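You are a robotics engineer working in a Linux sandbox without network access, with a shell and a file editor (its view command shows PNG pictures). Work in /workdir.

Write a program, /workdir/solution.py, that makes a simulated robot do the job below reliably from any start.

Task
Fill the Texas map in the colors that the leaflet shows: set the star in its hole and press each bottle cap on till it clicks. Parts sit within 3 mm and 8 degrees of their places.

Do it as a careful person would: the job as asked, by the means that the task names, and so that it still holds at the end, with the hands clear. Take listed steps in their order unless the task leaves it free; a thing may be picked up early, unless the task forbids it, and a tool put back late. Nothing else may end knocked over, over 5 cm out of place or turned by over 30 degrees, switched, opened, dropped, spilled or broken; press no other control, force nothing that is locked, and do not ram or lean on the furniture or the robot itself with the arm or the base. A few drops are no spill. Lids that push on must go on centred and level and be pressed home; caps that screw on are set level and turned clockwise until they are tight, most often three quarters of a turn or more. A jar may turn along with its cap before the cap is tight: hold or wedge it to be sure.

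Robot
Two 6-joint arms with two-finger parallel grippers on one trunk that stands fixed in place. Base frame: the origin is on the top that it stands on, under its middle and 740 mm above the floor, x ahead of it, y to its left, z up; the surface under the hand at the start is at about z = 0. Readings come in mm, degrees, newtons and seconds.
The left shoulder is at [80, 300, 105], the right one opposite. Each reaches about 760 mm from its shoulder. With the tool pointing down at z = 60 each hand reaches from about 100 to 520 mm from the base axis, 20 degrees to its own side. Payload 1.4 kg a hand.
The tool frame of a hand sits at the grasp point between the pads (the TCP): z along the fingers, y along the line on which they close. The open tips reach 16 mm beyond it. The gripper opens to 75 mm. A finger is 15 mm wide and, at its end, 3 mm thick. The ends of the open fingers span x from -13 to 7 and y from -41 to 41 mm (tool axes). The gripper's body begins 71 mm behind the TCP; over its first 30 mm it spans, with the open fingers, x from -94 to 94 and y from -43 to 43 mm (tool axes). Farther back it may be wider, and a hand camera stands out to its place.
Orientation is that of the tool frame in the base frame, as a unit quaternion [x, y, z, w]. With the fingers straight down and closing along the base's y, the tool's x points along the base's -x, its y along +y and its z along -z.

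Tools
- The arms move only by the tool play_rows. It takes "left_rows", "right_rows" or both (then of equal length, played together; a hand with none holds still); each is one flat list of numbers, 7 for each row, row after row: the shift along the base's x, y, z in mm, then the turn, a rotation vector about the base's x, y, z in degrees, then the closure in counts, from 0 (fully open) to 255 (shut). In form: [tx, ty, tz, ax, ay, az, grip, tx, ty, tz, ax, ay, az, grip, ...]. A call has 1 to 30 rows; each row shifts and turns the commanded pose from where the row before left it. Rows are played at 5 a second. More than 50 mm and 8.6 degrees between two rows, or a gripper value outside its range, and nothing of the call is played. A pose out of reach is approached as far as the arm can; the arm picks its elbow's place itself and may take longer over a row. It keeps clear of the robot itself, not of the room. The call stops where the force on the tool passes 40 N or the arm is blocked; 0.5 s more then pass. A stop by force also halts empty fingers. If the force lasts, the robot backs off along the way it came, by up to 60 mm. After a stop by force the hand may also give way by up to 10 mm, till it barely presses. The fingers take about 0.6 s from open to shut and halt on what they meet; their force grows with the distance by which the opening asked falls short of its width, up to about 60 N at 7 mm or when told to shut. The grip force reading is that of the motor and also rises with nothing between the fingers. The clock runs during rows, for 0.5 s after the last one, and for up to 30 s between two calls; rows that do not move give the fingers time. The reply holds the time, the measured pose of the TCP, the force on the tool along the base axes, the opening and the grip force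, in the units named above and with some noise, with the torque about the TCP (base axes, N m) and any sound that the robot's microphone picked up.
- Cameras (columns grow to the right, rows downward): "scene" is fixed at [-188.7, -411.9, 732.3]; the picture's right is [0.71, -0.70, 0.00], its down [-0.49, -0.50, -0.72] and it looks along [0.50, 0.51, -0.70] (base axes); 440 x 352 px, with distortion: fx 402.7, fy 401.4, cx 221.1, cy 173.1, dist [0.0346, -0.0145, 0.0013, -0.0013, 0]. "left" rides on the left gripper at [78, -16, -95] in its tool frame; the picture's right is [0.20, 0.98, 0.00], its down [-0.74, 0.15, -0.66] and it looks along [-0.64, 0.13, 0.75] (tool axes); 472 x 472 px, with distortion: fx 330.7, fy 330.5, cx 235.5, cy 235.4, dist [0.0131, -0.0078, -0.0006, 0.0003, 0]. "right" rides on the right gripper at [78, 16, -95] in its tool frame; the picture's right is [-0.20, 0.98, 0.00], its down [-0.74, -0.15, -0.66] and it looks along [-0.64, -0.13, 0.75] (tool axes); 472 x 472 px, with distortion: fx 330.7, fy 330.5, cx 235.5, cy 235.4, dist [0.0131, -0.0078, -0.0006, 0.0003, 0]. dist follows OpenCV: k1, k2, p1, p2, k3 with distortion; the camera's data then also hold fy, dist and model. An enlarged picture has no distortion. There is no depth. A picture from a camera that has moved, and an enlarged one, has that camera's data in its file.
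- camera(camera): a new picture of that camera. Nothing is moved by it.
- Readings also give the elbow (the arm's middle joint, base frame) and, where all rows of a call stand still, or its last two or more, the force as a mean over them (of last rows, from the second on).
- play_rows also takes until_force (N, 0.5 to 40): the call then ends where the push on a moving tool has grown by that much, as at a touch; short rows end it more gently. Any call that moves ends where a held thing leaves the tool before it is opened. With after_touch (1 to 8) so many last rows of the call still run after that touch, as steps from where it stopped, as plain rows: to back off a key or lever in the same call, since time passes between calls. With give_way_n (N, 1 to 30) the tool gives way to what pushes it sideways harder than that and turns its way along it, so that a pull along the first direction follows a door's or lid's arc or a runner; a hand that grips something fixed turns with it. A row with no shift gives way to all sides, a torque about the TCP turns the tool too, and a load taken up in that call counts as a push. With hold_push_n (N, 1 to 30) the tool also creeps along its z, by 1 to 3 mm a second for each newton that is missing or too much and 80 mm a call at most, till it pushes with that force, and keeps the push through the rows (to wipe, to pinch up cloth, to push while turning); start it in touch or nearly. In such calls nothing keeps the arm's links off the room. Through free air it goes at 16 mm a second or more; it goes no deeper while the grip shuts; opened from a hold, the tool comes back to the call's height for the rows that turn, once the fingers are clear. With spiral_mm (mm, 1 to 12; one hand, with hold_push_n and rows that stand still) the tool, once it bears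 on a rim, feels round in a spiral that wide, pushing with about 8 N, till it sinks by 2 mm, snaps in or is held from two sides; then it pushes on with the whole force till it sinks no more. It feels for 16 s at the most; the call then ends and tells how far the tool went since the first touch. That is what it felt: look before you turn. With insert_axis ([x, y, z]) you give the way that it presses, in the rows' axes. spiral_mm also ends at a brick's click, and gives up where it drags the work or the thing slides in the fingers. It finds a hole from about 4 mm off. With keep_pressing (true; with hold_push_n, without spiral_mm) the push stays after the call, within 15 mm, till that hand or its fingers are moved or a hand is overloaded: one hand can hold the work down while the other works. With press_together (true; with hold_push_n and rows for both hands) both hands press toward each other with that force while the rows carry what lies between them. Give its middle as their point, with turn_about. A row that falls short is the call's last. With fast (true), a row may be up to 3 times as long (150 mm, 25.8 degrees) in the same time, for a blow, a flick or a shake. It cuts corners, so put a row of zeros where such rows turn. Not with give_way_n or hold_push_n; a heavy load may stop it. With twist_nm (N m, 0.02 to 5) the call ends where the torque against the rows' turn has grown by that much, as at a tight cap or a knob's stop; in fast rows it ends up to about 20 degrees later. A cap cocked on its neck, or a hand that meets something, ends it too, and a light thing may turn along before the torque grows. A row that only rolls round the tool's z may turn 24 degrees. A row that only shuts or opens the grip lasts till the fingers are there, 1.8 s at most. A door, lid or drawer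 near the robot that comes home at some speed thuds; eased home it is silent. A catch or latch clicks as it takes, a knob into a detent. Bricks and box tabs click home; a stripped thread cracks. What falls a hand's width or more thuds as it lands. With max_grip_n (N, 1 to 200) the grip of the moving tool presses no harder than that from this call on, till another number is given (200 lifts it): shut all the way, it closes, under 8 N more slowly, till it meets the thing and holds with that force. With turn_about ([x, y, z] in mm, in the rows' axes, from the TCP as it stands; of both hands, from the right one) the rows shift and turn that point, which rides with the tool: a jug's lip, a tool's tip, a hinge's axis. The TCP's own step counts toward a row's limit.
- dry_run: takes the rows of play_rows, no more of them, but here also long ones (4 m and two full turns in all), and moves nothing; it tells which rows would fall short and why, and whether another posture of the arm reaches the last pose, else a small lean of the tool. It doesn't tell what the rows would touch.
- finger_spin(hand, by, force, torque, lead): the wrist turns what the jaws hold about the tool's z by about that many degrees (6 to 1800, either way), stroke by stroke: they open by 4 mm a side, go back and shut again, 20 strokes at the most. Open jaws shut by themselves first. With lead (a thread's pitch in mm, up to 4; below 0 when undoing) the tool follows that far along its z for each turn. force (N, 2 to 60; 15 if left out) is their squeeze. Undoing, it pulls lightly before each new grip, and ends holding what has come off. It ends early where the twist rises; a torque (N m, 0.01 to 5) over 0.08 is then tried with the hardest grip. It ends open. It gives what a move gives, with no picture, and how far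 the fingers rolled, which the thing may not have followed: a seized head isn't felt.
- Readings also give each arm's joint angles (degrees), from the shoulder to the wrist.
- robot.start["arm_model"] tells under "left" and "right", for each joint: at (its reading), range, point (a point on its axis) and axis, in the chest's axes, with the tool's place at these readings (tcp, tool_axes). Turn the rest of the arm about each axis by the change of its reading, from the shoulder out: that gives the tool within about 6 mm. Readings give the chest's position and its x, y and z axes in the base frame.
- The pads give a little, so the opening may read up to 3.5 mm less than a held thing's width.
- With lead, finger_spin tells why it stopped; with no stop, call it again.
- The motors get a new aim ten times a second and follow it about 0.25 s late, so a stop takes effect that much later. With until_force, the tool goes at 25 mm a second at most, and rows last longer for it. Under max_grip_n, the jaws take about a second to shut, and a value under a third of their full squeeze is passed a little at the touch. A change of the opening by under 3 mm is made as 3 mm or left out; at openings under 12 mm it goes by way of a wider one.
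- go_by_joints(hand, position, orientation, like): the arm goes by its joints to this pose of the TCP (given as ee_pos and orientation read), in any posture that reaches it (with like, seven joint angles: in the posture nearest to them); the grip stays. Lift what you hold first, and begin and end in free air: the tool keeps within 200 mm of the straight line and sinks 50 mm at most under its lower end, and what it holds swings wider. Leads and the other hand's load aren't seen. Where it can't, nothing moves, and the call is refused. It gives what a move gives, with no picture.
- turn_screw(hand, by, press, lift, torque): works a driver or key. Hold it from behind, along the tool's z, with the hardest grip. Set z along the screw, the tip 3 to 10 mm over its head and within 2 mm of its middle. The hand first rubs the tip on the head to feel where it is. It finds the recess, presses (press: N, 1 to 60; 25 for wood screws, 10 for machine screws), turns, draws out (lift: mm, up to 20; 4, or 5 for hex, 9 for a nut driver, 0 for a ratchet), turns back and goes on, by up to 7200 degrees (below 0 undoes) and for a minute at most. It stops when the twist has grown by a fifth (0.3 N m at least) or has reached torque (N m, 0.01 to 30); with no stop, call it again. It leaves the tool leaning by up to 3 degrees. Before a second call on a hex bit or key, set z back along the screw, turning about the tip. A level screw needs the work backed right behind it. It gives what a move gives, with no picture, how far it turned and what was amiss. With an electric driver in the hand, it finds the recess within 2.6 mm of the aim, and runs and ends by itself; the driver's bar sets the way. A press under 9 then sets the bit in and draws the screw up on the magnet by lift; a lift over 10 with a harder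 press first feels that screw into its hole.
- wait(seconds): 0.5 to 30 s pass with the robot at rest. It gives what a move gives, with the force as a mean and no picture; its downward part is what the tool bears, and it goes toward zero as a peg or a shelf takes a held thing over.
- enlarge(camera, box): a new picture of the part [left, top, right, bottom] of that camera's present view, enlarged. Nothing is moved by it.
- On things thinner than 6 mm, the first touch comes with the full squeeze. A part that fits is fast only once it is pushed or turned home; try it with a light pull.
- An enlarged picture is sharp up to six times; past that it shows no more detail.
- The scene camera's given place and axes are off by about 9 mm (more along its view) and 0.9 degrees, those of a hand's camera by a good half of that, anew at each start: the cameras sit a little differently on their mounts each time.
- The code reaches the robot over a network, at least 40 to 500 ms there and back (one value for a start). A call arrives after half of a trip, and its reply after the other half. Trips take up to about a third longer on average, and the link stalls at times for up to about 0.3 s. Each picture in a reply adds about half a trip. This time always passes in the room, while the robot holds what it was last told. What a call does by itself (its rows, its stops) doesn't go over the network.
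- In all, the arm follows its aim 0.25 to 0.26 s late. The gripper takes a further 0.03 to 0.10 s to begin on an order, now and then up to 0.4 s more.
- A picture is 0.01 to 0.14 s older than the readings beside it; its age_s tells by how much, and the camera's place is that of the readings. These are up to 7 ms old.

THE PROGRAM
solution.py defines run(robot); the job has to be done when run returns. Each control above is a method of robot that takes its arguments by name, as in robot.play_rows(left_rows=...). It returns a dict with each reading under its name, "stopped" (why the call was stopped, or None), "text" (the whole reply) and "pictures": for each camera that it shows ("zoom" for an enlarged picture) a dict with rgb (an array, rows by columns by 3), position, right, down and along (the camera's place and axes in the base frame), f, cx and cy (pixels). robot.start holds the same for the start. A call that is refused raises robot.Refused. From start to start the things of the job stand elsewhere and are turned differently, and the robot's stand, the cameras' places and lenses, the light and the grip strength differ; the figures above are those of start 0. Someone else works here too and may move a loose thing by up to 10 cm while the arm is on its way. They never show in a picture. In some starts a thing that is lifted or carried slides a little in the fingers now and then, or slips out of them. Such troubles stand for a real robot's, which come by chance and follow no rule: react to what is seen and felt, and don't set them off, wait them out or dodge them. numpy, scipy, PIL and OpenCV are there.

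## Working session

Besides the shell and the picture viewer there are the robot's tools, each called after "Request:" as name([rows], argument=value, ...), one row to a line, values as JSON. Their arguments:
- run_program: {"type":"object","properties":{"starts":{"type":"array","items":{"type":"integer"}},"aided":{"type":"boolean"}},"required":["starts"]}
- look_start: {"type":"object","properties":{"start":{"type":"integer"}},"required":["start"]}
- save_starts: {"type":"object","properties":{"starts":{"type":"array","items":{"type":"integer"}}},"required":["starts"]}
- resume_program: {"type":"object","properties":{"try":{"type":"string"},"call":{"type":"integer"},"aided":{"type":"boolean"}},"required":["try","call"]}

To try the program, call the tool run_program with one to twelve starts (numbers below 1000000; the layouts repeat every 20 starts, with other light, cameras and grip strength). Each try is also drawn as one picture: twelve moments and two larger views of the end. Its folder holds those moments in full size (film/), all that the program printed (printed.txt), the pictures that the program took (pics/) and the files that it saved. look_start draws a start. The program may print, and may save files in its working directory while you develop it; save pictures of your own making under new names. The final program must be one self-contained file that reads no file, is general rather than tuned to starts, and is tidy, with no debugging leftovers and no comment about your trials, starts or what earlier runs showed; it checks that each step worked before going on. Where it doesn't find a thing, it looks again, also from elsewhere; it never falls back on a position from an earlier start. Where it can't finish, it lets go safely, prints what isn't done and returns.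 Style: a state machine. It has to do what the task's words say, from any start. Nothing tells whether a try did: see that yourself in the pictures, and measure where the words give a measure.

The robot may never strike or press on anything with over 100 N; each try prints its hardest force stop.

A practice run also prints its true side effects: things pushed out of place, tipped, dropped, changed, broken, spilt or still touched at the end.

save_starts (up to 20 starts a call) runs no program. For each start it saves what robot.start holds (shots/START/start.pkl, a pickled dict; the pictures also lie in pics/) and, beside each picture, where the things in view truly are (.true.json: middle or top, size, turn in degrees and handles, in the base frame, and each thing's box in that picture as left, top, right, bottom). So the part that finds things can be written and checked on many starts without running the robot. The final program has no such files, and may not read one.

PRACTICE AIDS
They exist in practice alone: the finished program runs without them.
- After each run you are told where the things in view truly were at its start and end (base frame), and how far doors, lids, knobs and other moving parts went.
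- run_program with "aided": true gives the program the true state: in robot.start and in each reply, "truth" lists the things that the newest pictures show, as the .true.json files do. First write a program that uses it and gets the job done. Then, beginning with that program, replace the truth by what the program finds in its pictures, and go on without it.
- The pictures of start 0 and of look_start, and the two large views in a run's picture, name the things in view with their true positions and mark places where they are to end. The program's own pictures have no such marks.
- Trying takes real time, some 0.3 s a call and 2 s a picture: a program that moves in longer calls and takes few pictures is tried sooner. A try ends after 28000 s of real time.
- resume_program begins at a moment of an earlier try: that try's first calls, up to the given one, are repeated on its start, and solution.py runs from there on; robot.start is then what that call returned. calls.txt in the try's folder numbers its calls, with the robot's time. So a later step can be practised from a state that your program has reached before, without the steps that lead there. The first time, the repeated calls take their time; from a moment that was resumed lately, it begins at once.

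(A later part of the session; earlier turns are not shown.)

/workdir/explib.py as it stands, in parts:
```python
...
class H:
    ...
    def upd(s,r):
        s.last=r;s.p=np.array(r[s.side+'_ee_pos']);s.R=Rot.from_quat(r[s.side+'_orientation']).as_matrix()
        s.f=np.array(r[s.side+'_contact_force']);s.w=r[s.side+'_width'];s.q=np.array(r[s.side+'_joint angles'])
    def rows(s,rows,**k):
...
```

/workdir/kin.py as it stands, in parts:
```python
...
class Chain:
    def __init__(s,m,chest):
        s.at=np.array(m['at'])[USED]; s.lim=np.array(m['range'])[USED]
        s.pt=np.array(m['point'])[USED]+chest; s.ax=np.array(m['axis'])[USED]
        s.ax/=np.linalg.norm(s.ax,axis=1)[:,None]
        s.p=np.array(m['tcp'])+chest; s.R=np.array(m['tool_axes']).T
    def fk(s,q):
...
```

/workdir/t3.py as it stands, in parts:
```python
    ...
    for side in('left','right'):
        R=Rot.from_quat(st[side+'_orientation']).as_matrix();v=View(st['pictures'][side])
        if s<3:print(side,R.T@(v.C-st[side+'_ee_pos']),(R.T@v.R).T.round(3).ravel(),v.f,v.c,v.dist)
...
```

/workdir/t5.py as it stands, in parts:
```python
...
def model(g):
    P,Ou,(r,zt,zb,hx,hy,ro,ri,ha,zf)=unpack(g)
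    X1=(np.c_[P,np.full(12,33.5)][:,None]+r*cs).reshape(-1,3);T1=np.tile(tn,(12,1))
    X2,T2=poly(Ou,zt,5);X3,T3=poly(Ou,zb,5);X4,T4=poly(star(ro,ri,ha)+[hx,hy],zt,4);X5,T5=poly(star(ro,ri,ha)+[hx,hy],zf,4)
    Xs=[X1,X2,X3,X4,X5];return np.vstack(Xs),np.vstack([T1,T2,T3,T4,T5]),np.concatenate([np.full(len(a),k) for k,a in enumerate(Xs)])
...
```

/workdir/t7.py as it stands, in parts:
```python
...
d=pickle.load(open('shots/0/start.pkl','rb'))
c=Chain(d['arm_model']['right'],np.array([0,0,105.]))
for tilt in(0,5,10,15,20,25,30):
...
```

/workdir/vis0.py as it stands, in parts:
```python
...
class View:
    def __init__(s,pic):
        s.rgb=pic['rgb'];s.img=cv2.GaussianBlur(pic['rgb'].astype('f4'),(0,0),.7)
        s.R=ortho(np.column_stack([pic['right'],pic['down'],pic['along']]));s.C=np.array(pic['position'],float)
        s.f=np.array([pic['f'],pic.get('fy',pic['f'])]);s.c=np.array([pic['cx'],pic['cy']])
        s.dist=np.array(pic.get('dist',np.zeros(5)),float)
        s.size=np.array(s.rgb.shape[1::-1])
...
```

```bash
mkdir -p /workdir/src && cd /workdir/src && cat > a_base.py <<'EOF'
"""Fills the Texas bottle cap map: the star first, then the blue, white and red caps.

Lengths are in mm and angles in degrees. A pose is a 4 x 4 matrix. The pose of a
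hand is that of its pinch: the point midway between the very ends of the fingers.
"""
import itertools

import cv2
import numpy as np
from scipy.spatial.transform import Rotation

# ---------------------------------------------------------------- the parts

# The map's own frame: x east, y north, z up from the table.
PEGS = np.array([
    [-35.7, 115.9], [-35.7, 68.0], [-39.4, 22.0], [-50.4, -22.2], [-98.3, -6.5],
    [14.0, 53.2], [61.8, 48.6], [109.6, 48.6], [120.6, -0.2],
    [78.3, -36.0], [34.2, -70.0], [47.0, -116.0]])
LEAFLET = ["blue"] * 5 + ["white"] * 4 + ["red"] * 3
OUTLINE = np.array([
    [-110.2, -23.5], [-103.7, -45.9], [-67.0, -64.2], [-56.9, -42.3], [-30.2, -40.3],
    [-8.9, -60.7], [15.7, -95.4], [26.9, -126.0], [51.3, -138.2], [74.3, -141.6],
    [66.2, -123.2], [68.1, -100.1], [83.1, -75.3], [115.0, -58.8], [119.5, -45.1],
    [145.3, -34.0], [149.2, 5.2], [134.4, 31.4], [131.7, 69.5], [101.2, 76.1],
    [69.6, 72.3], [38.1, 77.8], [-1.9, 85.6], [-4.4, 141.4], [-68.5, 141.6],
    [-66.9, 18.1], [-149.8, 17.5]])
MAP_TOP = 26.0
PEG_RADIUS, PEG_RIM, PEG_TOP = 12.7, 33.85, 35.0
HOLE = np.array([23.0, -8.3])
HOLE_RADII, HOLE_FLOOR = (23.85, 11.95), 18.0
STAR_RADII, STAR_HEIGHT = (22.0, 11.0), 20.0
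CAP_HEIGHT = 6.0
CAP_SKIRT, CAP_CROWN = (14.5, 0.0), (13.1, 5.3)     # radius and height of the two rims
CAP_HOME = 29.5                                     # foot of a cap that is pressed home
CAP_STORED = 17.0                                   # foot of a cap on a peg board
BOARD_TOP = 12.0

# Weights of red, green and blue that make a thing stand out from the wood.
TINT = {"blue": (-0.7, -0.3, 1.0), "white": (-0.6, 0.0, 1.0), "red": (0.6, -1.0, 0.0),
        "gold": (0.3, 0.3, -1.4), "face": (-0.5, 1.0, 0.0), "light": (0.3, 0.6, 0.1),
        "finger": (-0.6, -0.4, 0.0)}

# One finger in the pinch's frame, y measured outward from its pad.
FINGER_EDGE = np.array([
    [5.3, 24.2, -65.5], [5.2, 7.9, -26.8], [5.5, 2.8, 0.0], [5.5, 0.0, 0.0],
    [-5.5, 0.0, 0.0], [-14.5, 0.0, -10.0], [-31.1, 0.7, -30.0]])
FINGER_ROOT = np.array([[5.3, 0, -75], [5.3, 28, -75], [-58, 0, -66], [-58, 20, -66]])
PINCH_IN_TOOL = np.array([1.5, 0.0, 16.0])


# ---------------------------------------------------------------- geometry

def rot(vector):
    return cv2.Rodrigues(np.radians(np.asarray(vector, float)))[0]


def rotvec(matrix):
    return Rotation.from_matrix(matrix[:3, :3]).as_rotvec(degrees=True)


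def pose(place=(0, 0, 0), turn=(0, 0, 0)):
    """A pose from a place and a rotation vector or matrix."""
    result = np.eye(4)
    result[:3, :3] = turn if np.ndim(turn) == 2 else rot(turn)
    result[:3, 3] = place
    return result


def inv(frame):
    return pose(-frame[:3, :3].T @ frame[:3, 3], frame[:3, :3].T)


def apply(frame, points):
    return np.asarray(points, float) @ frame[:3, :3].T + frame[:3, 3]


def nudged(frame, step):
    """The pose shifted along, and turned about, the base's axes."""
    turn = rot(step[3:]) if len(step) > 3 else np.eye(3)
    return pose(frame[:3, 3] + step[:3], turn @ frame[:3, :3])


def gap(target, frame):
    """The step that nudges a frame onto the target."""
    return np.r_[target[:3, 3] - frame[:3, 3], rotvec(target[:3, :3] @ frame[:3, :3].T)]


def norm(vector):
    return np.linalg.norm(vector, axis=-1)


def unit(vector):
    return vector / (norm(vector)[..., None] + 1e-9)


def yaw_of(frame):
    return np.degrees(np.arctan2(frame[1, 0] - frame[0, 1], frame[0, 0] + frame[1, 1]))


def tilt_of(frame):
    return np.degrees(np.arccos(np.clip(frame[2, 2], -1, 1)))


def wrap(angle, period=360.0):
    return (angle + period / 2) % period - period / 2


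def at_height(points, z):
    return np.c_[points, np.full(len(points), z)]


def ring(count):
    angles = np.linspace(0, 2 * np.pi, count, endpoint=False)
    return np.c_[np.cos(angles), np.sin(angles), np.zeros(count)]


def star_corners(radii):
    return np.roll(ring(20), -5, axis=0)[::2, :2] * np.tile(radii, 5)[:, None]


EOF
cat > b_vision.py <<'EOF'
# ---------------------------------------------------------------- pictures

class View:
    """A picture, its camera's pose, and the part of it that the own hand hides."""

    def __init__(self, picture, camera=None):
        self.image = cv2.GaussianBlur(np.asarray(picture["rgb"], np.float32), (0, 0), 0.7)
        self.size = np.array(self.image.shape[1::-1])
        self.focal = np.array([picture["f"], picture.get("fy", picture["f"])])
        self.centre = np.array([picture["cx"], picture["cy"]])
        self.dist = picture.get("dist", np.zeros(5))
        self.camera = stated_camera(picture) if camera is None else camera
        self.hidden = np.zeros(self.image.shape[:2], np.uint8)

    def project(self, points, frame=np.eye(4)):
        seen = apply(inv(self.camera) @ frame, points)
        flat = np.clip(seen[..., :2] / np.maximum(seen[..., 2:], 1.0), -1.5, 1.5)
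        x, y = flat[..., 0], flat[..., 1]
        r = x * x + y * y
        k1, k2, p1, p2, k3 = self.dist
        k = 1 + r * (k1 + r * (k2 + r * k3))
        bent = np.stack([x * k + 2 * p1 * x * y + p2 * (r + 2 * x * x),
                         y * k + p1 * (r + 2 * y * y) + 2 * p2 * x * y], -1)
        return bent * self.focal + self.centre

    def scale(self, point):
        """Pixels to the millimetre at a point."""
        return self.focal[0] / max(apply(inv(self.camera), point)[2], 30.0)

    def sample(self, pixels, image=None, order=cv2.INTER_CUBIC):
        return cv2.remap(self.image if image is None else image,
                         pixels.astype(np.float32), None, order,
                         borderMode=cv2.BORDER_REPLICATE)

    def shows(self, pixels):
        inside = ((pixels > 2) & (pixels < self.size - 3)).all(-1)
        cells = np.clip(np.rint(pixels), 0, self.size - 1).astype(int)
        return inside & (self.hidden[cells[..., 1], cells[..., 0]] == 0)

    def hide(self, points, frame, margin=1.0):
        """Marks the convex hull of the points as hidden."""
        hull = cv2.convexHull(np.rint(self.project(points, frame)).astype(np.int32))
        cv2.fillConvexPoly(self.hidden, hull, 1)
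        width = 2 * int(1.5 + margin * self.scale(apply(frame, points[0]))) + 1
        cv2.polylines(self.hidden, [hull], True, 1, width)

    def edges(self, pixels, normals, tints, reach):
        """How far along each normal its tint falls off, and whether it does so clearly."""
        steps = np.arange(-np.ceil(reach) - 1, np.ceil(reach) + 1.1, 0.5)
        colours = self.sample(pixels[:, None] + steps[:, None] * normals[:, None])
        value = (colours * tints[:, None]).sum(-1)
        fall = value[:, :-2] - value[:, 2:]
        before, middle, after = fall[:, :-2], fall[:, 1:-1], fall[:, 2:]
        steps = steps[2:-2]
        strength = middle / (np.abs(colours[:, 2:-2]).mean(-1) + 15)
        strength *= (middle >= before) & (middle > after)
        best = (strength * np.exp(-0.5 * (steps / reach) ** 2)).argmax(1)
        pick = np.arange(len(best)), best
        bend = np.minimum(before[pick] - 2 * middle[pick] + after[pick], -1e-6)
        offset = steps[best] + 0.25 * (before[pick] - after[pick]) / bend
        return offset, strength[pick] > 0.03


def stated_camera(picture):
    axes = np.column_stack([picture["right"], picture["down"], picture["along"]])
    return pose(picture["position"], Rotation.from_matrix(axes).as_matrix())


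# ---------------------------------------------------------------- outlines
# An outline is a table with a row for each sample of an edge that an eye sees:
# its point, its tangent (the thing lies to its left), its tint and its roughness in mm.

def edge_rows(points, tangents, tint, rough=0.0, sign=1):
    extra = np.r_[sign * np.array(TINT[tint]), rough]
    return np.c_[points, tangents, np.tile(extra, (len(points), 1))]


def along(starts, ends, count):
    """Points and tangents spread along straight edges, clear of their corners."""
    share = (0.1 + 0.8 * (np.arange(count) + 0.5) / count)[:, None]
    points = starts[:, None] + share * (ends - starts)[:, None]
    return points.reshape(-1, 3), np.repeat(unit(ends - starts), count, axis=0)


def polygon(corners, z, count, eye):
    """Samples of a level polygon, and how squarely the wall under each faces the eye."""
    corners = at_height(corners, z)
    points, tangents = along(corners, np.roll(corners, -1, axis=0), count)
    facing = (unit(eye - points) * np.cross(tangents, [0, 0, 1])).sum(1)
    return points, tangents, facing


def peg_outline(eye, centre):
    out = ring(28)
    middle = np.r_[centre, PEG_RIM]
    slope = out @ (eye - middle) / max(eye[2] - PEG_RIM, 1.0)
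    chamfer = (slope < -1)[:, None] * (PEG_TOP - PEG_RIM) * ([0, 0, 1] - out)
    return edge_rows(middle + PEG_RADIUS * out + chamfer, np.cross([0, 0, 1], out), "light")


def cap_outline(eye, colour, foot=np.zeros(3), count=105):
    out = ring(count)
    slope = out @ (eye - foot) / max(eye[2] - foot[2], 1.0)
    beyond = CAP_SKIRT[0] - CAP_CROWN[0] + slope * (CAP_CROWN[1] - CAP_SKIRT[1])
    parts = []
    for (radius, z), seen, rough in ((CAP_SKIRT, beyond > 0.4, 0.35),
                                     (CAP_CROWN, beyond < -0.4, 0.05)):
        parts.append(edge_rows(foot + radius * out[seen] + [0, 0, z],
                               np.cross([0, 0, 1], out[seen]), colour, rough))
    return np.vstack(parts)


def map_outline(eye, capped, hole_open):
    parts = []
    for index, centre in enumerate(PEGS):
        if index in capped:
            rows = cap_outline(eye, LEAFLET[index], np.r_[centre, CAP_HOME], 32)
            rows[:, 9] += 0.3
            parts.append(rows)
        else:
            parts.append(peg_outline(eye, centre))
    points, tangents, facing = polygon(OUTLINE, MAP_TOP, 5, eye)
    for seen, sign in ((facing < 0, -1), (facing > 0.15, 1)):
        parts.append(edge_rows(points[seen], tangents[seen], "light", 0.1, sign))
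    if hole_open:
        points, tangents, facing = polygon(star_corners(HOLE_RADII) + HOLE, MAP_TOP, 4, eye)
        for seen, sign in ((facing > 0.05, 1), (facing < -0.2, -1)):
            parts.append(edge_rows(points[seen], tangents[seen], "light", 0.1, sign))
    return np.vstack(parts)


def star_blocks(points, eye):
    """Whether the star lies between the eye and each point, or behind the point."""
    corners = star_corners(STAR_RADII).astype(np.float32)
    blocked = np.zeros(len(points), bool)
    for z in np.linspace(0, STAR_HEIGHT, 15):
        share = (z - eye[2]) / np.minimum(points[:, 2] - eye[2], -1e-3)
        cut = eye[:2] + share[:, None] * (points - eye)[:, :2]
        angle = np.radians(np.abs(wrap(np.degrees(np.arctan2(cut[:, 0], cut[:, 1])), 72)))
        folded = norm(cut)[:, None] * np.c_[-np.sin(angle), np.cos(angle)] - corners[0]
        side = corners[1] - corners[0]
        blocked |= side[0] * folded[:, 1] - side[1] * folded[:, 0] > 0
    return blocked


def star_outline(eye):
    corners = star_corners(STAR_RADII)
    top, top_tangents, _ = polygon(corners, STAR_HEIGHT, 7, eye)
    foot, foot_tangents, _ = polygon(corners, 0.0, 5, eye)
    tips = corners[::2]
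    posts, post_tangents = along(at_height(tips, 0.0), at_height(tips, STAR_HEIGHT), 5)
    post_tangents *= np.sign((np.cross(post_tangents, eye - posts)[:, :2] * posts[:, :2])
                             .sum(1))[:, None]
    points = np.vstack([top, foot, posts])
    tangents = np.vstack([top_tangents, foot_tangents, post_tangents])
    free = ~star_blocks(points + 0.7 * unit(np.cross(tangents, eye - points)), eye)
    inner = ~free & (points[:, 2] > STAR_HEIGHT - 0.01)
    return np.vstack([edge_rows(points[free], tangents[free], "gold", 0.05),
                      edge_rows(points[inner], tangents[inner], "face", 0.2)])


def finger_outline(width):
    parts = []
    for side in (-1, 1):
        corners = (FINGER_EDGE + [0, width / 2, 0]) * [1, side, 1]
        for start, end, count in zip(corners, corners[1:], (10, 12, 2, 8, 8, 8)):
            points, tangents = along(start[None], end[None], count)
            parts.append(edge_rows(points, side * tangents, "finger", 0.1))
    return np.vstack(parts)


# ---------------------------------------------------------------- fitting

class Fit:
    """Moves a thing's pose till its outline lies on the edges in the pictures.

    leeway is how far the guess may be off, along and about the base's axes;
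    reaches are the widths, in mm, of the successive searches for the edges.
    """

    def __init__(self, views, outline, guess, leeway, reaches):
        self.pose = guess
        prior = np.diag(1 / np.square(np.asarray(leeway, float)))
        self.spread = np.linalg.inv(prior)
        self.share, self.count = 0.0, 0
        for reach in reaches:
            table = outline(apply(inv(self.pose), views[0].camera[:3, 3]))
            found = [self._match(view, table, reach) for view in views]
            slopes, misses, noise, clear, span = (np.concatenate(part) for part in zip(*found))
            if len(misses) < 12:
                self.share, self.count = 0.0, 0
                return
            step, drift = np.zeros(6), gap(self.pose, guess)
            for _ in range(5):
                left = misses - slopes @ step
                weight = clear / (noise ** 2 + (span / 5) ** 2 + (left / 1.5) ** 2)
                self.spread = np.linalg.inv(slopes.T * weight @ slopes + prior)
                step = self.spread @ (slopes.T * weight @ misses - prior @ drift)
            self.pose = nudged(self.pose, step)
            good = clear & (np.abs(misses - slopes @ step) < 2.2 * noise)
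            self.share, self.count = good.mean(), int(good.sum())

    def _match(self, view, table, reach):
        points = apply(self.pose, table[:, :3])
        pixels = view.project(points)
        keep = view.shows(pixels)
        if not keep.any():
            return (np.zeros((0, 6)),) + (np.zeros(0),) * 2 + (np.zeros(0, bool), np.zeros(0))
        table, points, pixels = table[keep], points[keep], pixels[keep]
        moves = np.stack([view.project(points + 0.1 * axis) - pixels for axis in np.eye(3)], -1) * 10
        heading = unit(np.einsum("nij,nj->ni", moves, table[:, 3:6] @ self.pose[:3, :3].T))
        normals = np.c_[-heading[:, 1], heading[:, 0]]
        pull = np.einsum("ni,nij->nj", normals, moves)
        slopes = np.c_[pull, np.radians(np.cross(points - self.pose[:3, 3], pull))]
        span = max(2.0, reach * np.median(norm(pull)))
        misses, clear = view.edges(pixels, normals, table[:, 6:9], span)
        clear &= view.shows(pixels + misses[:, None] * normals)
        noise = np.hypot(0.4, (table[:, 9] + 0.04) * norm(pull))
        return slopes, misses, noise, clear, np.full(len(misses), span - 2.0)


class Plan:
    """A picture laid out on a level plane, with scores for round things on it."""

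    CELL = 2.0

    def __init__(self, view, z, middle, radius):
        steps = np.arange(-radius, radius + 1, self.CELL)
        self.xy = np.stack(np.meshgrid(middle[0] + steps, middle[1] + steps, indexing="ij"), -1)
        pixels = view.project(np.dstack([self.xy, np.full(self.xy.shape[:2], z)]))
        sight = view.camera[:3, 3]
        self.valid = view.shows(pixels) & (norm(self.xy - sight[:2]) < 2.6 * (sight[2] - z))
        colours = np.maximum(view.sample(pixels, order=cv2.INTER_LINEAR), 0)
        self.red, self.green, self.blue = np.moveaxis(np.log(colours + 8), -1, 0)

    @staticmethod
    def shifted(layer, offset, fill):
        """The layer as read at the given offset in mm."""
        i, j = np.rint(np.asarray(offset) / Plan.CELL)
        return cv2.warpAffine(layer, np.float32([[1, 0, -j], [0, 1, -i]]), layer.shape[::-1],
                              flags=cv2.INTER_NEAREST, borderValue=fill)

    def _stands_out(self, layer, inner, outer):
        """By how much a disc exceeds nearly all of the ring around it."""
        layer = cv2.blur(np.where(self.valid, layer, np.nan).astype(np.float32), (1, 1))
        layer = cv2.sepFilter2D(layer, -1, np.ones(3) / 3, np.ones(3) / 3)
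        within = np.sort([self.shifted(layer, inner * way[:2], np.nan) for way in ring(6)], 0)
        around = -np.sort([-self.shifted(layer, outer * way[:2], np.nan) for way in ring(10)], 0)
        enough = np.isfinite(within[4]) & np.isfinite(around[5])
        return np.where(enough, within[1] - around[1], 0.0), np.nan_to_num(within[2])

    def score(self, kind):
        """From 0 to 1 for each cell: how much it looks like the middle of that kind of thing."""
        if kind == "peg":
            contrast, full = self._stands_out(self.green, 7, 18)[0], 0.5
        elif kind == "gold":
            contrast, level = self._stands_out((self.red + self.green) / 2 - self.blue, 6, 31)
            contrast, full = contrast * (level > 0.8), 0.5
        elif kind == "red":
            contrast, level = self._stands_out(self.red - self.green, 8, 22)
            contrast, full = contrast * (level > 0.75), 0.6
        else:
            contrast, level = self._stands_out(self.blue - self.red, 8, 22)
            if kind == "blue":
                contrast, full = contrast * (level > 0.4), 0.8
            else:
                bright = self._stands_out(self.blue, 8, 22)[0] > 0.1
                plain = np.abs(self._stands_out(self.green - self.red, 8, 22)[1]) < 0.2
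                contrast, full = contrast * (np.abs(level) < 0.4) * bright * plain, 0.25
        return np.clip(contrast / full, 0, 1).astype(np.float32)

    def spots(self, kind):
        """The places of the things of one kind."""
        count, _, sizes, middles = cv2.connectedComponentsWithStats(
            (self.score(kind) > 0.5).astype(np.uint8))
        return [self.xy[0, 0] + self.CELL * middles[k, ::-1]
                for k in range(1, count) if sizes[k, cv2.CC_STAT_AREA] >= 5]

    def find_map(self, capped, yaws):
        """The poses at which the pattern of pegs and caps fits best, the best first."""
        kinds = [LEAFLET[index] if index in capped else "peg" for index in range(len(PEGS))]
        scores = {kind: cv2.GaussianBlur(self.score(kind), (0, 0), 1.5) for kind in set(kinds)}
        found = []
        for yaw in yaws:
            offsets = PEGS @ rot([0, 0, yaw])[:2, :2].T
            votes = sum(self.shifted(scores[kind], offset, 0)
                        for kind, offset in zip(kinds, offsets))
            cell = np.unravel_index(votes.argmax(), votes.shape)
            found.append((votes[cell], yaw, self.xy[cell]))
        found.sort(key=lambda entry: -entry[0])
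        poses = []
        for votes, yaw, place in found:
            if votes > 1.5 and all(abs(wrap(yaw - yaw_of(other))) > 10 for other in poses):
                poses.append(pose(np.r_[place, 0], [0, 0, yaw]))
        return poses[:3]


EOF
cd /workdir; cat > lib.py <<'EOF'
import glob
for _f in sorted(glob.glob('/workdir/src/[a-y]_*.py')): exec(compile(open(_f).read(),_f,'exec'))
import pickle,json,time
np.set_printoptions(precision=2,suppress=True,linewidth=220)
def truth(s):
    th={}
    for c in ['scene','left','right']:
        for t in json.load(open(f'shots/{s}/pics/000_{c}.true.json'))['things']: th[(t['name'],tuple(t['centre']))]=t
    return list(th.values())
def draw(view,outline,P,col=(0,255,0),im=None,k=1):
    if im is None:
        im=np.clip((np.clip(view.image,0,255)/255)**.75*270,0,255).astype('u1'); im[view.hidden>0]=im[view.hidden>0]*.6+[0,0,60]
        if k!=1: im=cv2.resize(im,None,fx=k,fy=k,interpolation=cv2.INTER_CUBIC)
    t=outline(apply(inv(P),view.camera[:3,3]))
    for u in view.project(t[:,:3],P): cv2.circle(im,tuple(np.rint(((u+.5)*k-.5)*4).astype(int)),4,col,-1,cv2.LINE_AA,2)
    return im
def sheet(ims,out='v/a.png',cols=4,size=472):
    ims=[cv2.resize(i,(size,size*i.shape[0]//i.shape[1]),interpolation=cv2.INTER_AREA) for i in ims]
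    h=max(i.shape[0] for i in ims);ims=[np.pad(i,((0,h-i.shape[0]),(0,0),(0,0))) for i in ims]
    ims+=[ims[0]*0]*(-len(ims)%cols)
    cv2.imwrite(out,np.vstack([np.hstack(ims[i:i+cols]) for i in range(0,len(ims),cols)])[...,::-1])
EOF
cat > t8.py <<'EOF'
from lib import *
for s in range(20):
    st=pickle.load(open(f'shots/{s}/start.pkl','rb'));th=truth(s);t0=time.time()
    v=View(st['pictures']['scene']);pl=Plan(v,PEG_RIM,(320,0),330)
    fits=[Fit([v],lambda e:map_outline(e,set(),True),g,[10,10,8,1,1,4],(5,3,2,1)) for g in pl.find_map(set(),range(0,360,3))]
    m=[t for t in th if 'texas' in t['name']][0]
    f=max(fits,key=lambda f:f.share)
    pl=Plan(v,21,(320,0),520)
    o={k:pl.spots(k) for k in('blue','white','red','gold')}
    bad=[]
    for k,ps in o.items():
        for p in ps:
            d=min(norm(np.array(t['centre'][:2])-p) for t in th if t['name'].startswith(k if k!='gold' else 'lone'))
            if d>30: bad.append((k,p.round()))
    print(s,[round(float(f.share),2) for f in fits],f.pose[:3,3]-[*m['centre'][:2],0],round(wrap(yaw_of(f.pose)-m['yaw']),1),[len(x) for x in o.values()],bad,round(time.time()-t0,1))
EOF
python3 t8.py
```

```text
0 [0.96, 0.38, 0.41] [13.85 -7.36 -8.2 ] 0.1 [0, 0, 0, 0] [] 0.7
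1 [0.77, 0.4, 0.31] [ 5.82 -2.2  10.76] 1.0 [4, 4, 3, 2] [('white', array([ 538., -510.])), ('gold', array([ 780., -222.]))] 0.7
2 [0.97, 0.4, 0.36] [ -0.17 -14.65   0.97] -0.6 [5, 4, 3, 1] [] 0.7
3 [0.97, 0.38, 0.43] [15.27  0.28  6.01] -0.3 [5, 5, 3, 1] [('white', array([ 522., -340.]))] 0.6
4 [0.96, 0.35, 0.31] [0.19 1.68 6.76] -0.2 [5, 5, 3, 1] [('white', array([461., 303.]))] 0.6
5 [0.95, 0.41, 0.32] [26.12 -8.48 -4.6 ] 0.7 [2, 2, 2, 0] [] 0.5
6 [0.94, 0.31, 0.29] [ 5.41 -0.11 13.49] -0.5 [5, 4, 3, 1] [] 0.6
7 [0.85, 0.37, 0.32] [ 20.58 -19.5    3.23] -0.1 [4, 3, 3, 2] [('gold', array([ 407., -242.])), ('gold', array([ 804., -151.]))] 0.6
8 [0.96, 0.44, 0.34] [-0.21 -4.81  6.75] 0.1 [5, 5, 3, 1] [('white', array([ 483., -322.]))] 0.7
9 [0.61, 0.36, 0.25] [ 11.72  -3.59 -19.02] 0.8 [5, 4, 3, 2] [('gold', array([787., -72.]))] 0.6
10 [0.97, 0.35, 0.36] [ 9.78 -6.02  3.09] 0.4 [0, 0, 0, 0] [] 0.6
11 [0.74, 0.3, 0.34] [-0.42 23.51 15.98] 0.4 [0, 0, 0, 0] [] 0.6
12 [0.95, 0.35, 0.35] [ 1.51  1.77 -3.6 ] 0.2 [0, 0, 0, 0] [] 0.6
13 [0.93, 0.28, 0.3] [-12.19   1.01  12.17] -0.2 [0, 0, 0, 0] [] 0.7
14 [0.51, 0.37] [ 10.98 -29.29  -9.5 ] 0.4 [5, 4, 3, 3] [('gold', array([273., -30.])), ('gold', array([ 781., -222.]))] 0.6
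15 [0.96, 0.4, 0.33] [-8.66 -4.71 -9.32] 0.6 [5, 4, 3, 1] [] 0.6
16 [0.9, 0.34, 0.32] [-7.8  11.81 -6.68] 0.8 [5, 4, 3, 1] [] 0.6
17 [0.97, 0.3, 0.33] [ -0.17  -5.84 -12.14] 0.9 [0, 0, 0, 0] [] 0.6
18 [0.95, 0.38, 0.3] [ 0.81  3.3  -1.66] 0.6 [5, 5, 3, 1] [('white', array([ 492., -303.]))] 0.6
19 [0.96, 0.41, 0.31] [-18.59  -6.03   6.46] -0.3 [5, 4, 3, 1] [] 0.6
```

```bash
cd /workdir; python3 - <<'EOF'
s=open('src/b_vision.py').read()
s=s.replace("layer = cv2.blur(np.where(self.valid, layer, np.nan).astype(np.float32), (1, 1))\n        layer = cv2.sepFilter2D(layer, -1, np.ones(3) / 3, np.ones(3) / 3)","layer = np.where(self.valid, cv2.blur(layer, (3, 3)), np.nan).astype(np.float32)")
open('src/b_vision.py','w').write(s)
EOF
python3 t8.py | sed 's/array//g' | cut -d']' -f3-
cat > src/c_arm.py <<'EOF'
# ---------------------------------------------------------------- the arms

JOINTS = [0, 1, 3, 4, 5, 6]
DOWN = np.diag([-1.0, 1.0, -1.0])


class Chain:
    """An arm's kinematics, from its joint angles to its tool."""

    def __init__(self, model, chest):
        self.rest = np.array(model["at"])[JOINTS]
        self.limits = np.array(model["range"])[JOINTS]
        self.points = np.array(model["point"])[JOINTS] + chest
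        self.axes = unit(np.array(model["axis"])[JOINTS])
        axes = Rotation.from_matrix(np.array(model["tool_axes"]).T).as_matrix()
        self.home = pose(np.array(model["tcp"]) + chest, axes)

    def _walk(self, angles):
        frame, axes, points = np.eye(4), [], []
        for axis, point, turn in zip(self.axes, self.points, angles - self.rest):
            axes.append(frame[:3, :3] @ axis)
            points.append(apply(frame, point))
            turned = rot(axis * turn)
            frame = frame @ pose(point - turned @ point, turned)
        return frame @ self.home, np.array(axes), np.array(points)

    def tool(self, angles):
        return self._walk(angles)[0]

    def solve(self, target):
        """The joint angles nearest to a tool pose, and how far they fall short of it."""
        angles = self.rest.copy()
        way = target[:2, 3] - self.points[0, :2]
        angles[0] = np.degrees(np.arctan2(way[1], way[0])) * self.axes[0, 2]
        scale = np.array([1, 1, 1, 3, 3, 3])
        for _ in range(40):
            frame, axes, points = self._walk(angles)
            miss = gap(target, frame) * scale
            if norm(miss) < 0.02:
                break
            slopes = np.c_[np.radians(np.cross(axes, frame[:3, 3] - points)), axes] * scale
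            step = np.linalg.solve(slopes @ slopes.T + 0.02 * np.eye(6), slopes @ miss)
            angles = np.clip(angles + step / max(1, np.abs(step).max() / 25), *self.limits.T)
        return angles, norm(miss)


class Arm:
    """One arm, moved in terms of its pinch's true pose.

    The readings come from the motors and are off by a few degrees; errors holds the
    joints' offsets and the pinch's shift and turn, as learnt from the pictures.
    """

    def __init__(self, robot, side):
        self.robot, self.side = robot, side
        self.sign = 1 if side == "left" else -1
        start = robot.start
        self.chain = Chain(start["arm_model"][side], np.array(start["chest position"]))
        self.base = self.chain.points[0, :2]
        self.errors = np.zeros(12)
        self.closure = 0.0
        self._read(start)
        self.mount = inv(self.pinch) @ stated_camera(start["pictures"][side])

    def _read(self, reply):
        self.reply = reply
        turn = Rotation.from_quat(reply[self.side + "_orientation"]).as_matrix()
        self.reading = pose(reply[self.side + "_ee_pos"], turn)
        self.angles = np.array(reply[self.side + "_joint angles"])[JOINTS]
        self.width = reply[self.side + "_width"]
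        self.force = np.array(reply[self.side + "_contact_force"])

    def pinch_with(self, errors):
        shift = self.chain.tool(self.angles + errors[:6]) @ inv(self.chain.tool(self.angles))
        return shift @ self.reading @ pose(PINCH_IN_TOOL + errors[6:9], errors[9:])

    @property
    def pinch(self):
        return self.pinch_with(self.errors)

    def _plan(self, pinch):
        """The reading at which the pinch has this pose, and the room its joints have left."""
        tool = pinch @ inv(pose(PINCH_IN_TOOL + self.errors[6:9], self.errors[9:]))
        guess, _ = self.chain.solve(tool)
        for _ in range(3):
            true = self.chain.tool(guess + self.errors[:6])
            reading = self.chain.tool(guess) @ inv(true) @ tool
            guess, miss = self.chain.solve(reading)
        room = np.minimum(guess - self.chain.limits[:, 0], self.chain.limits[:, 1] - guess)
        room[2] = (room[2] - 12) / 2
        return reading, -miss if miss > 0.5 else room.min()

    def room(self, pinch):
        return self._plan(pinch)[1]

    def play(self, steps, **options):
        rows = [float(value) for step in steps for value in (*step, self.closure)]
        self._read(self.robot.play_rows(**{self.side + "_rows": rows}, **options))
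        return self.reply

    def go(self, *pinches, stride=35.0, rests=1, **options):
        """Moves the pinch along straight lines through the given poses."""
        steps, last = [], self.reading
        for pinch in pinches:
            reading = self._plan(pinch)[0]
            step = gap(reading, last)
            count = int(np.ceil(max(norm(step[:3]) / stride, norm(step[3:]) / 8.0, 1e-3)))
            steps += [step / count] * count
            last = reading
        steps += [np.zeros(6)] * rests
        for first in range(0, len(steps), 30):
            if self.play(steps[first:first + 30], **options)["stopped"]:
                return False
        return True

    def settle(self, pinch, within=0.4, tries=4):
        """Moves to a pose and makes up for what the soft joints leave undone."""
        for _ in range(tries):
            step = gap(pinch, self.pinch)
            if norm(step[:3]) < within and norm(step[3:]) < max(0.6, within):
                break
            if not self.go(pinch):
                return False
        return True

    def open_to(self, width):
        self.closure = float(np.clip((76.0 - width) / 0.3, 0, 255)) if width < 75 else 0.0
        return self.play([np.zeros(6)] * 2)

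    def shut(self, force):
        self.closure = 255.0
        return self.play([np.zeros(6)] * 3, max_grip_n=force)

    def look(self, around=None, radius=None):
        """A picture of the hand's camera: all of it, or enlarged round a point."""
        if around is None:
            self.picture = self.robot.camera(camera=self.side)["pictures"][self.side]
        else:
            wide = View(self.robot.start["pictures"][self.side], self.pinch @ self.mount)
            self.picture = enlarged(self.robot, self.side, wide, around, radius)
        return self.view_of(self.picture)

    def view_of(self, picture):
        pinch = self.pinch
        view = View(picture, pinch @ self.mount)
        for side in (-1, 1):
            corners = (np.vstack([FINGER_EDGE, FINGER_ROOT]) + [0, self.width / 2, 0]) * [1, side, 1]
            view.hide(corners[1:7], pinch)
            view.hide(corners[[1, 0, 6, 7, 8, 9, 10]], pinch)
        view.hide(np.array(list(itertools.product((-70, 8), (-90, 90), (-66, -90)))), pinch)
        return view

    def find_fingers(self, picture):
        """Places the camera relative to the open fingers. Tells whether they were seen."""
        view, table = View(picture, self.mount), finger_outline(self.width)
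        across = np.cross(table[:, 3:6], self.mount[:3, 3] - table[:, :3])
        rims = np.stack([table[:, :3] + reach * unit(across) for reach in (-1.2, 1.2)])
        shifts = np.array(list(itertools.product(np.arange(-15, 15.1, 1.5), repeat=3)))
        shade = np.log(np.maximum(view.image[..., 0], 0) + 10)
        inner, outer = (view.sample(view.project(rim + shifts[:, None]), shade, cv2.INTER_LINEAR)
                        for rim in rims)
        guess = pose(shifts[np.clip(outer - inner, -0.1, 0.4).sum(1).argmax()])
        fit = Fit([view], lambda eye: table, guess, [5, 5, 5, 0.3, 0.3, 0.3], (2, 1.5, 1, 0.7))
        if fit.share > 0.7:
            self.mount = inv(fit.pose) @ self.mount
        return fit.share > 0.7


def enlarged(robot, camera, view, point, radius):
    half = np.clip(radius * view.scale(point), view.size[0] / 12, view.size[1] / 2 - 1)
    middle = np.clip(view.project(point), half, view.size - half - 1)
    box = [int(value) for value in (*(middle - half), *(middle + half))]
    return robot.enlarge(camera=camera, box=box)["pictures"]["zoom"]


class Survey:
    """A Kalman filter over the errors of both arms and the place of the map."""

    def __init__(self, arms):
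        self.arms = arms
        self.state = np.zeros(27)
        self.spread = np.diag(np.square(([2.0] * 6 + [2.0] * 3 + [0.5] * 3) * 2 + [1.0] * 3))

    @property
    def map(self):
        return pose(np.r_[self.state[24:26], 0], [0, 0, self.state[26]])

    def put_map(self, frame):
        self.state[24:] = *frame[:2, 3], yaw_of(frame)
        self.spread[24:, :] = self.spread[:, 24:] = 0
        self.spread[24:, 24:] = np.diag(np.square([15.0, 15.0, 2.0]))

    def learn(self, arm, seen):
        """Takes in the map's pose as this arm's camera sees it now."""
        part = slice(0, 12) if arm is self.arms[0] else slice(12, 24)
        on_map = inv(seen) @ arm.pinch

        def miss(state):
            frame = pose(np.r_[state[24:26], 0], [0, 0, state[26]])
            return gap(frame @ on_map, arm.pinch_with(state[part]))

        noise = np.diag(np.square([0.9] * 3 + [0.25] * 3))
        state = self.state
        for _ in range(2):
            left = miss(state)
            slopes = np.array([(left - miss(state + 0.01 * axis)) / 0.01 for axis in np.eye(27)]).T
            gain = self.spread @ slopes.T @ np.linalg.inv(slopes @ self.spread @ slopes.T + noise)
            state = self.state + gain @ (left + slopes @ (state - self.state))
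        self.state, self.spread = state, self.spread - gain @ slopes @ self.spread
        for index, each in enumerate(self.arms):
            each.errors = state[12 * index:12 * index + 12]


EOF
cat > t9.py <<'EOF'
from lib import *
class Rb: pass
ims=[]
for s in range(20):
    rb=Rb();rb.start=pickle.load(open(f'shots/{s}/start.pkl','rb'));o=[]
    for side in('left','right'):
        a=Arm(rb,side);m=a.mount.copy();t0=time.time()
        ok=a.find_fingers(rb.start['pictures'][side]);d=m@inv(a.mount)
        v=View(rb.start['pictures'][side],a.mount);f=Fit([v],lambda e:finger_outline(75),np.eye(4),[1]*6,(.7,))
        o+=[ok,round(float(f.share),2),d[:3,3],rotvec(d)]
        if s<6: v=a.view_of(rb.start['pictures'][side]);ims.append(draw(v,lambda e:finger_outline(75),a.pinch))
    print(s,*o)
sheet(ims,cols=4,size=400)
EOF
python3 t9.py
```

```text
 0.1 [3, 5, 4, 1] [('white', ([360., -29.])), ('red', ([721., 305.]))] 0.7
 1.0 [4, 4, 3, 2] [('white', ([ 538., -510.])), ('gold', ([ 780., -222.]))] 0.6
 -0.6 [5, 6, 4, 2] [('white', ([476., 283.])), ('white', ([ 480., -301.])), ('red', ([660., 122.])), ('gold', ([753.,  59.]))] 0.7
 -0.3 [5, 4, 4, 3] [('red', ([582., 166.])), ('gold', ([678.,  84.])), ('gold', ([765.,  31.]))] 0.6
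 -0.2 [6, 7, 3, 2] [('blue', ([811., -73.])), ('white', ([464., 302.])), ('white', ([ 470., -284.])), ('white', ([740., 246.])), ('gold', ([734.,  92.]))] 0.7
 0.7 [5, 6, 3, 2] [('white', ([ 501., -291.])), ('white', ([507., 303.])), ('gold', ([779.,  95.]))] 0.6
 -0.5 [5, 4, 3, 2] [('gold', ([719., -50.]))] 0.6
 -0.1 [4, 3, 3, 2] [('gold', ([ 407., -242.])), ('gold', ([ 804., -151.]))] 0.6
 0.1 [5, 5, 4, 3] [('white', ([ 483., -322.])), ('red', ([602.,  76.])), ('gold', ([692.,  -2.])), ('gold', ([772., -53.]))] 0.6
 0.8 [5, 4, 3, 2] [('gold', ([787., -72.]))] 0.6
 0.4 [5, 6, 4, 2] [('white', ([ 505., -311.])), ('white', ([512., 291.])), ('red', ([674., 138.])), ('gold', ([778.,  70.]))] 0.6
 0.4 [6, 3, 3, 2] [('blue', ([223., 274.])), ('blue', ([277., 220.])), ('blue', ([277., 328.])), ('blue', ([805.,  31.])), ('white', ([223., 220.])), ('white', ([277., 275.])), ('red', ([224., 328.])), ('red', ([330., 274.])), ('gold', ([726., 171.]))] 0.6
 0.2 [5, 6, 3, 2] [('white', ([ 440., -365.])), ('white', ([502., 302.])), ('gold', ([770., 155.]))] 0.6
 -0.2 [5, 6, 4, 2] [('white', ([ 469., -302.])), ('white', ([468., 301.])), ('red', ([601., 147.])), ('gold', ([685.,  78.]))] 0.6
 0.4 [5, 4, 3, 3] [('gold', ([273., -30.])), ('gold', ([ 781., -222.]))] 0.6
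 0.6 [6, 6, 3, 2] [('blue', ([807., -38.])), ('white', ([449., 287.])), ('white', ([ 452., -295.])), ('gold', ([729., 122.]))] 0.6
 0.8 [6, 5, 3, 2] [('blue', ([ 792., -148.])), ('white', ([447., 312.])), ('gold', ([716.,  21.]))] 0.6
 0.9 [6, 5, 2, 3] [('blue', ([750.,  82.])), ('white', ([ 470., -254.])), ('gold', ([ 627., -124.])), ('gold', ([674., 223.]))] 0.6
 0.6 [5, 6, 3, 3] [('white', ([ 492., -303.])), ('white', ([ 712., -315.])), ('gold', ([704., -15.])), ('gold', ([786., -64.]))] 0.6
 -0.3 [6, 4, 3, 2] [('blue', ([ 744., -248.])), ('gold', ([666., -59.]))] 0.6
0 True 1.0 [3.83 4.7  0.19] [ 0.21 -0.2   0.2 ] True 1.0 [-2.89 -6.75  2.88] [ 0.01  0.21 -0.35]
1 True 1.0 [2.91 1.33 5.21] [0.18 0.42 0.03] True 1.0 [-5.44  5.47  2.95] [-0.2   0.11 -0.28]
2 True 1.0 [ 5.77 -5.91 -4.59] [ 0.2  -0.13  0.08] True 1.0 [-4.63  5.23 12.77] [-0.39  0.2  -0.07]
3 True 1.0 [ 4.74 -1.75 -6.02] [-0.32 -0.12  0.28] True 0.99 [-3.95 -2.9   3.9 ] [-0.11  0.24 -0.75]
4 True 1.0 [-0.23 -3.55 -1.67] [ 0.13  0.03 -0.14] True 1.0 [-1.73 -3.15  1.91] [ 0.41  0.03 -0.2 ]
5 True 1.0 [ 8.3   3.8  -6.92] [ 0.32 -0.04  0.31] True 0.99 [-8.05  0.88  0.24] [-0.23 -0.05  0.23]
6 True 1.0 [-1.6  -4.65 -3.39] [0.06 0.24 0.32] True 1.0 [ 1.42  6.32 -3.45] [ 0.05  0.44 -0.27]
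7 True 1.0 [ 0.53  1.08 -5.79] [-0.15 -0.67  0.18] True 1.0 [-2.52  3.89  0.36] [-1.01  0.57  0.03]
8 True 0.99 [-3.31 -3.42 -4.39] [ 0.14 -0.34 -0.18] True 0.99 [-5.9  -3.79  0.1 ] [-0.14 -0.11 -0.45]
9 True 1.0 [-4.45 -0.74  2.4 ] [0.06 0.58 0.16] True 1.0 [ 2.01  4.14 -3.06] [ 0.13  0.02 -0.02]
10 True 0.99 [2.88 0.85 1.92] [ 0.47  0.28 -0.48] True 1.0 [-1.72  6.93 -4.44] [ 0.29 -0.12  0.17]
11 True 1.0 [-5.63  2.62  3.82] [0.25 0.29 0.3 ] True 1.0 [ 7.1   0.03 -9.25] [ 0.17  0.18 -0.39]
12 True 1.0 [-1.11 -4.08  2.7 ] [ 0.57  0.81 -0.11] True 0.99 [ 1.2   0.74 -4.28] [ 0.06  0.04 -0.24]
13 True 1.0 [ 1.51 -2.84 -0.22] [ 0.25 -0.02  0.26] True 1.0 [-1.93 11.12  5.46] [-0.47  0.02  0.29]
14 True 1.0 [ 0.08 -2.02  2.91] [0.48 0.02 0.04] True 1.0 [0.24 1.88 1.29] [-0.6   0.1   0.31]
15 True 1.0 [ 0.6  10.53 -7.32] [0.44 0.03 0.14] True 0.99 [ 1.42 -3.38  5.17] [-0.53  0.14 -0.02]
16 True 0.99 [-1.47 -2.19  2.44] [-0.25  0.26  0.29] True 1.0 [ 1.25 -0.87 -2.09] [-0.    0.19 -0.  ]
17 True 1.0 [-1.53 -1.29 -5.26] [-0.3   0.49  0.24] True 1.0 [-0.98  4.54 -1.64] [-0.31 -0.25 -0.32]
18 True 1.0 [-2.31 -6.31  0.69] [ 0.73  0.69 -0.2 ] True 0.97 [-1.68 -1.18 -1.34] [-0.13  0.29  0.19]
19 True 1.0 [0.44 1.31 4.84] [ 0.61  0.24 -0.18] True 0.98 [-4.57 -0.34  5.04] [ 0.56  0.1  -0.15]
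```

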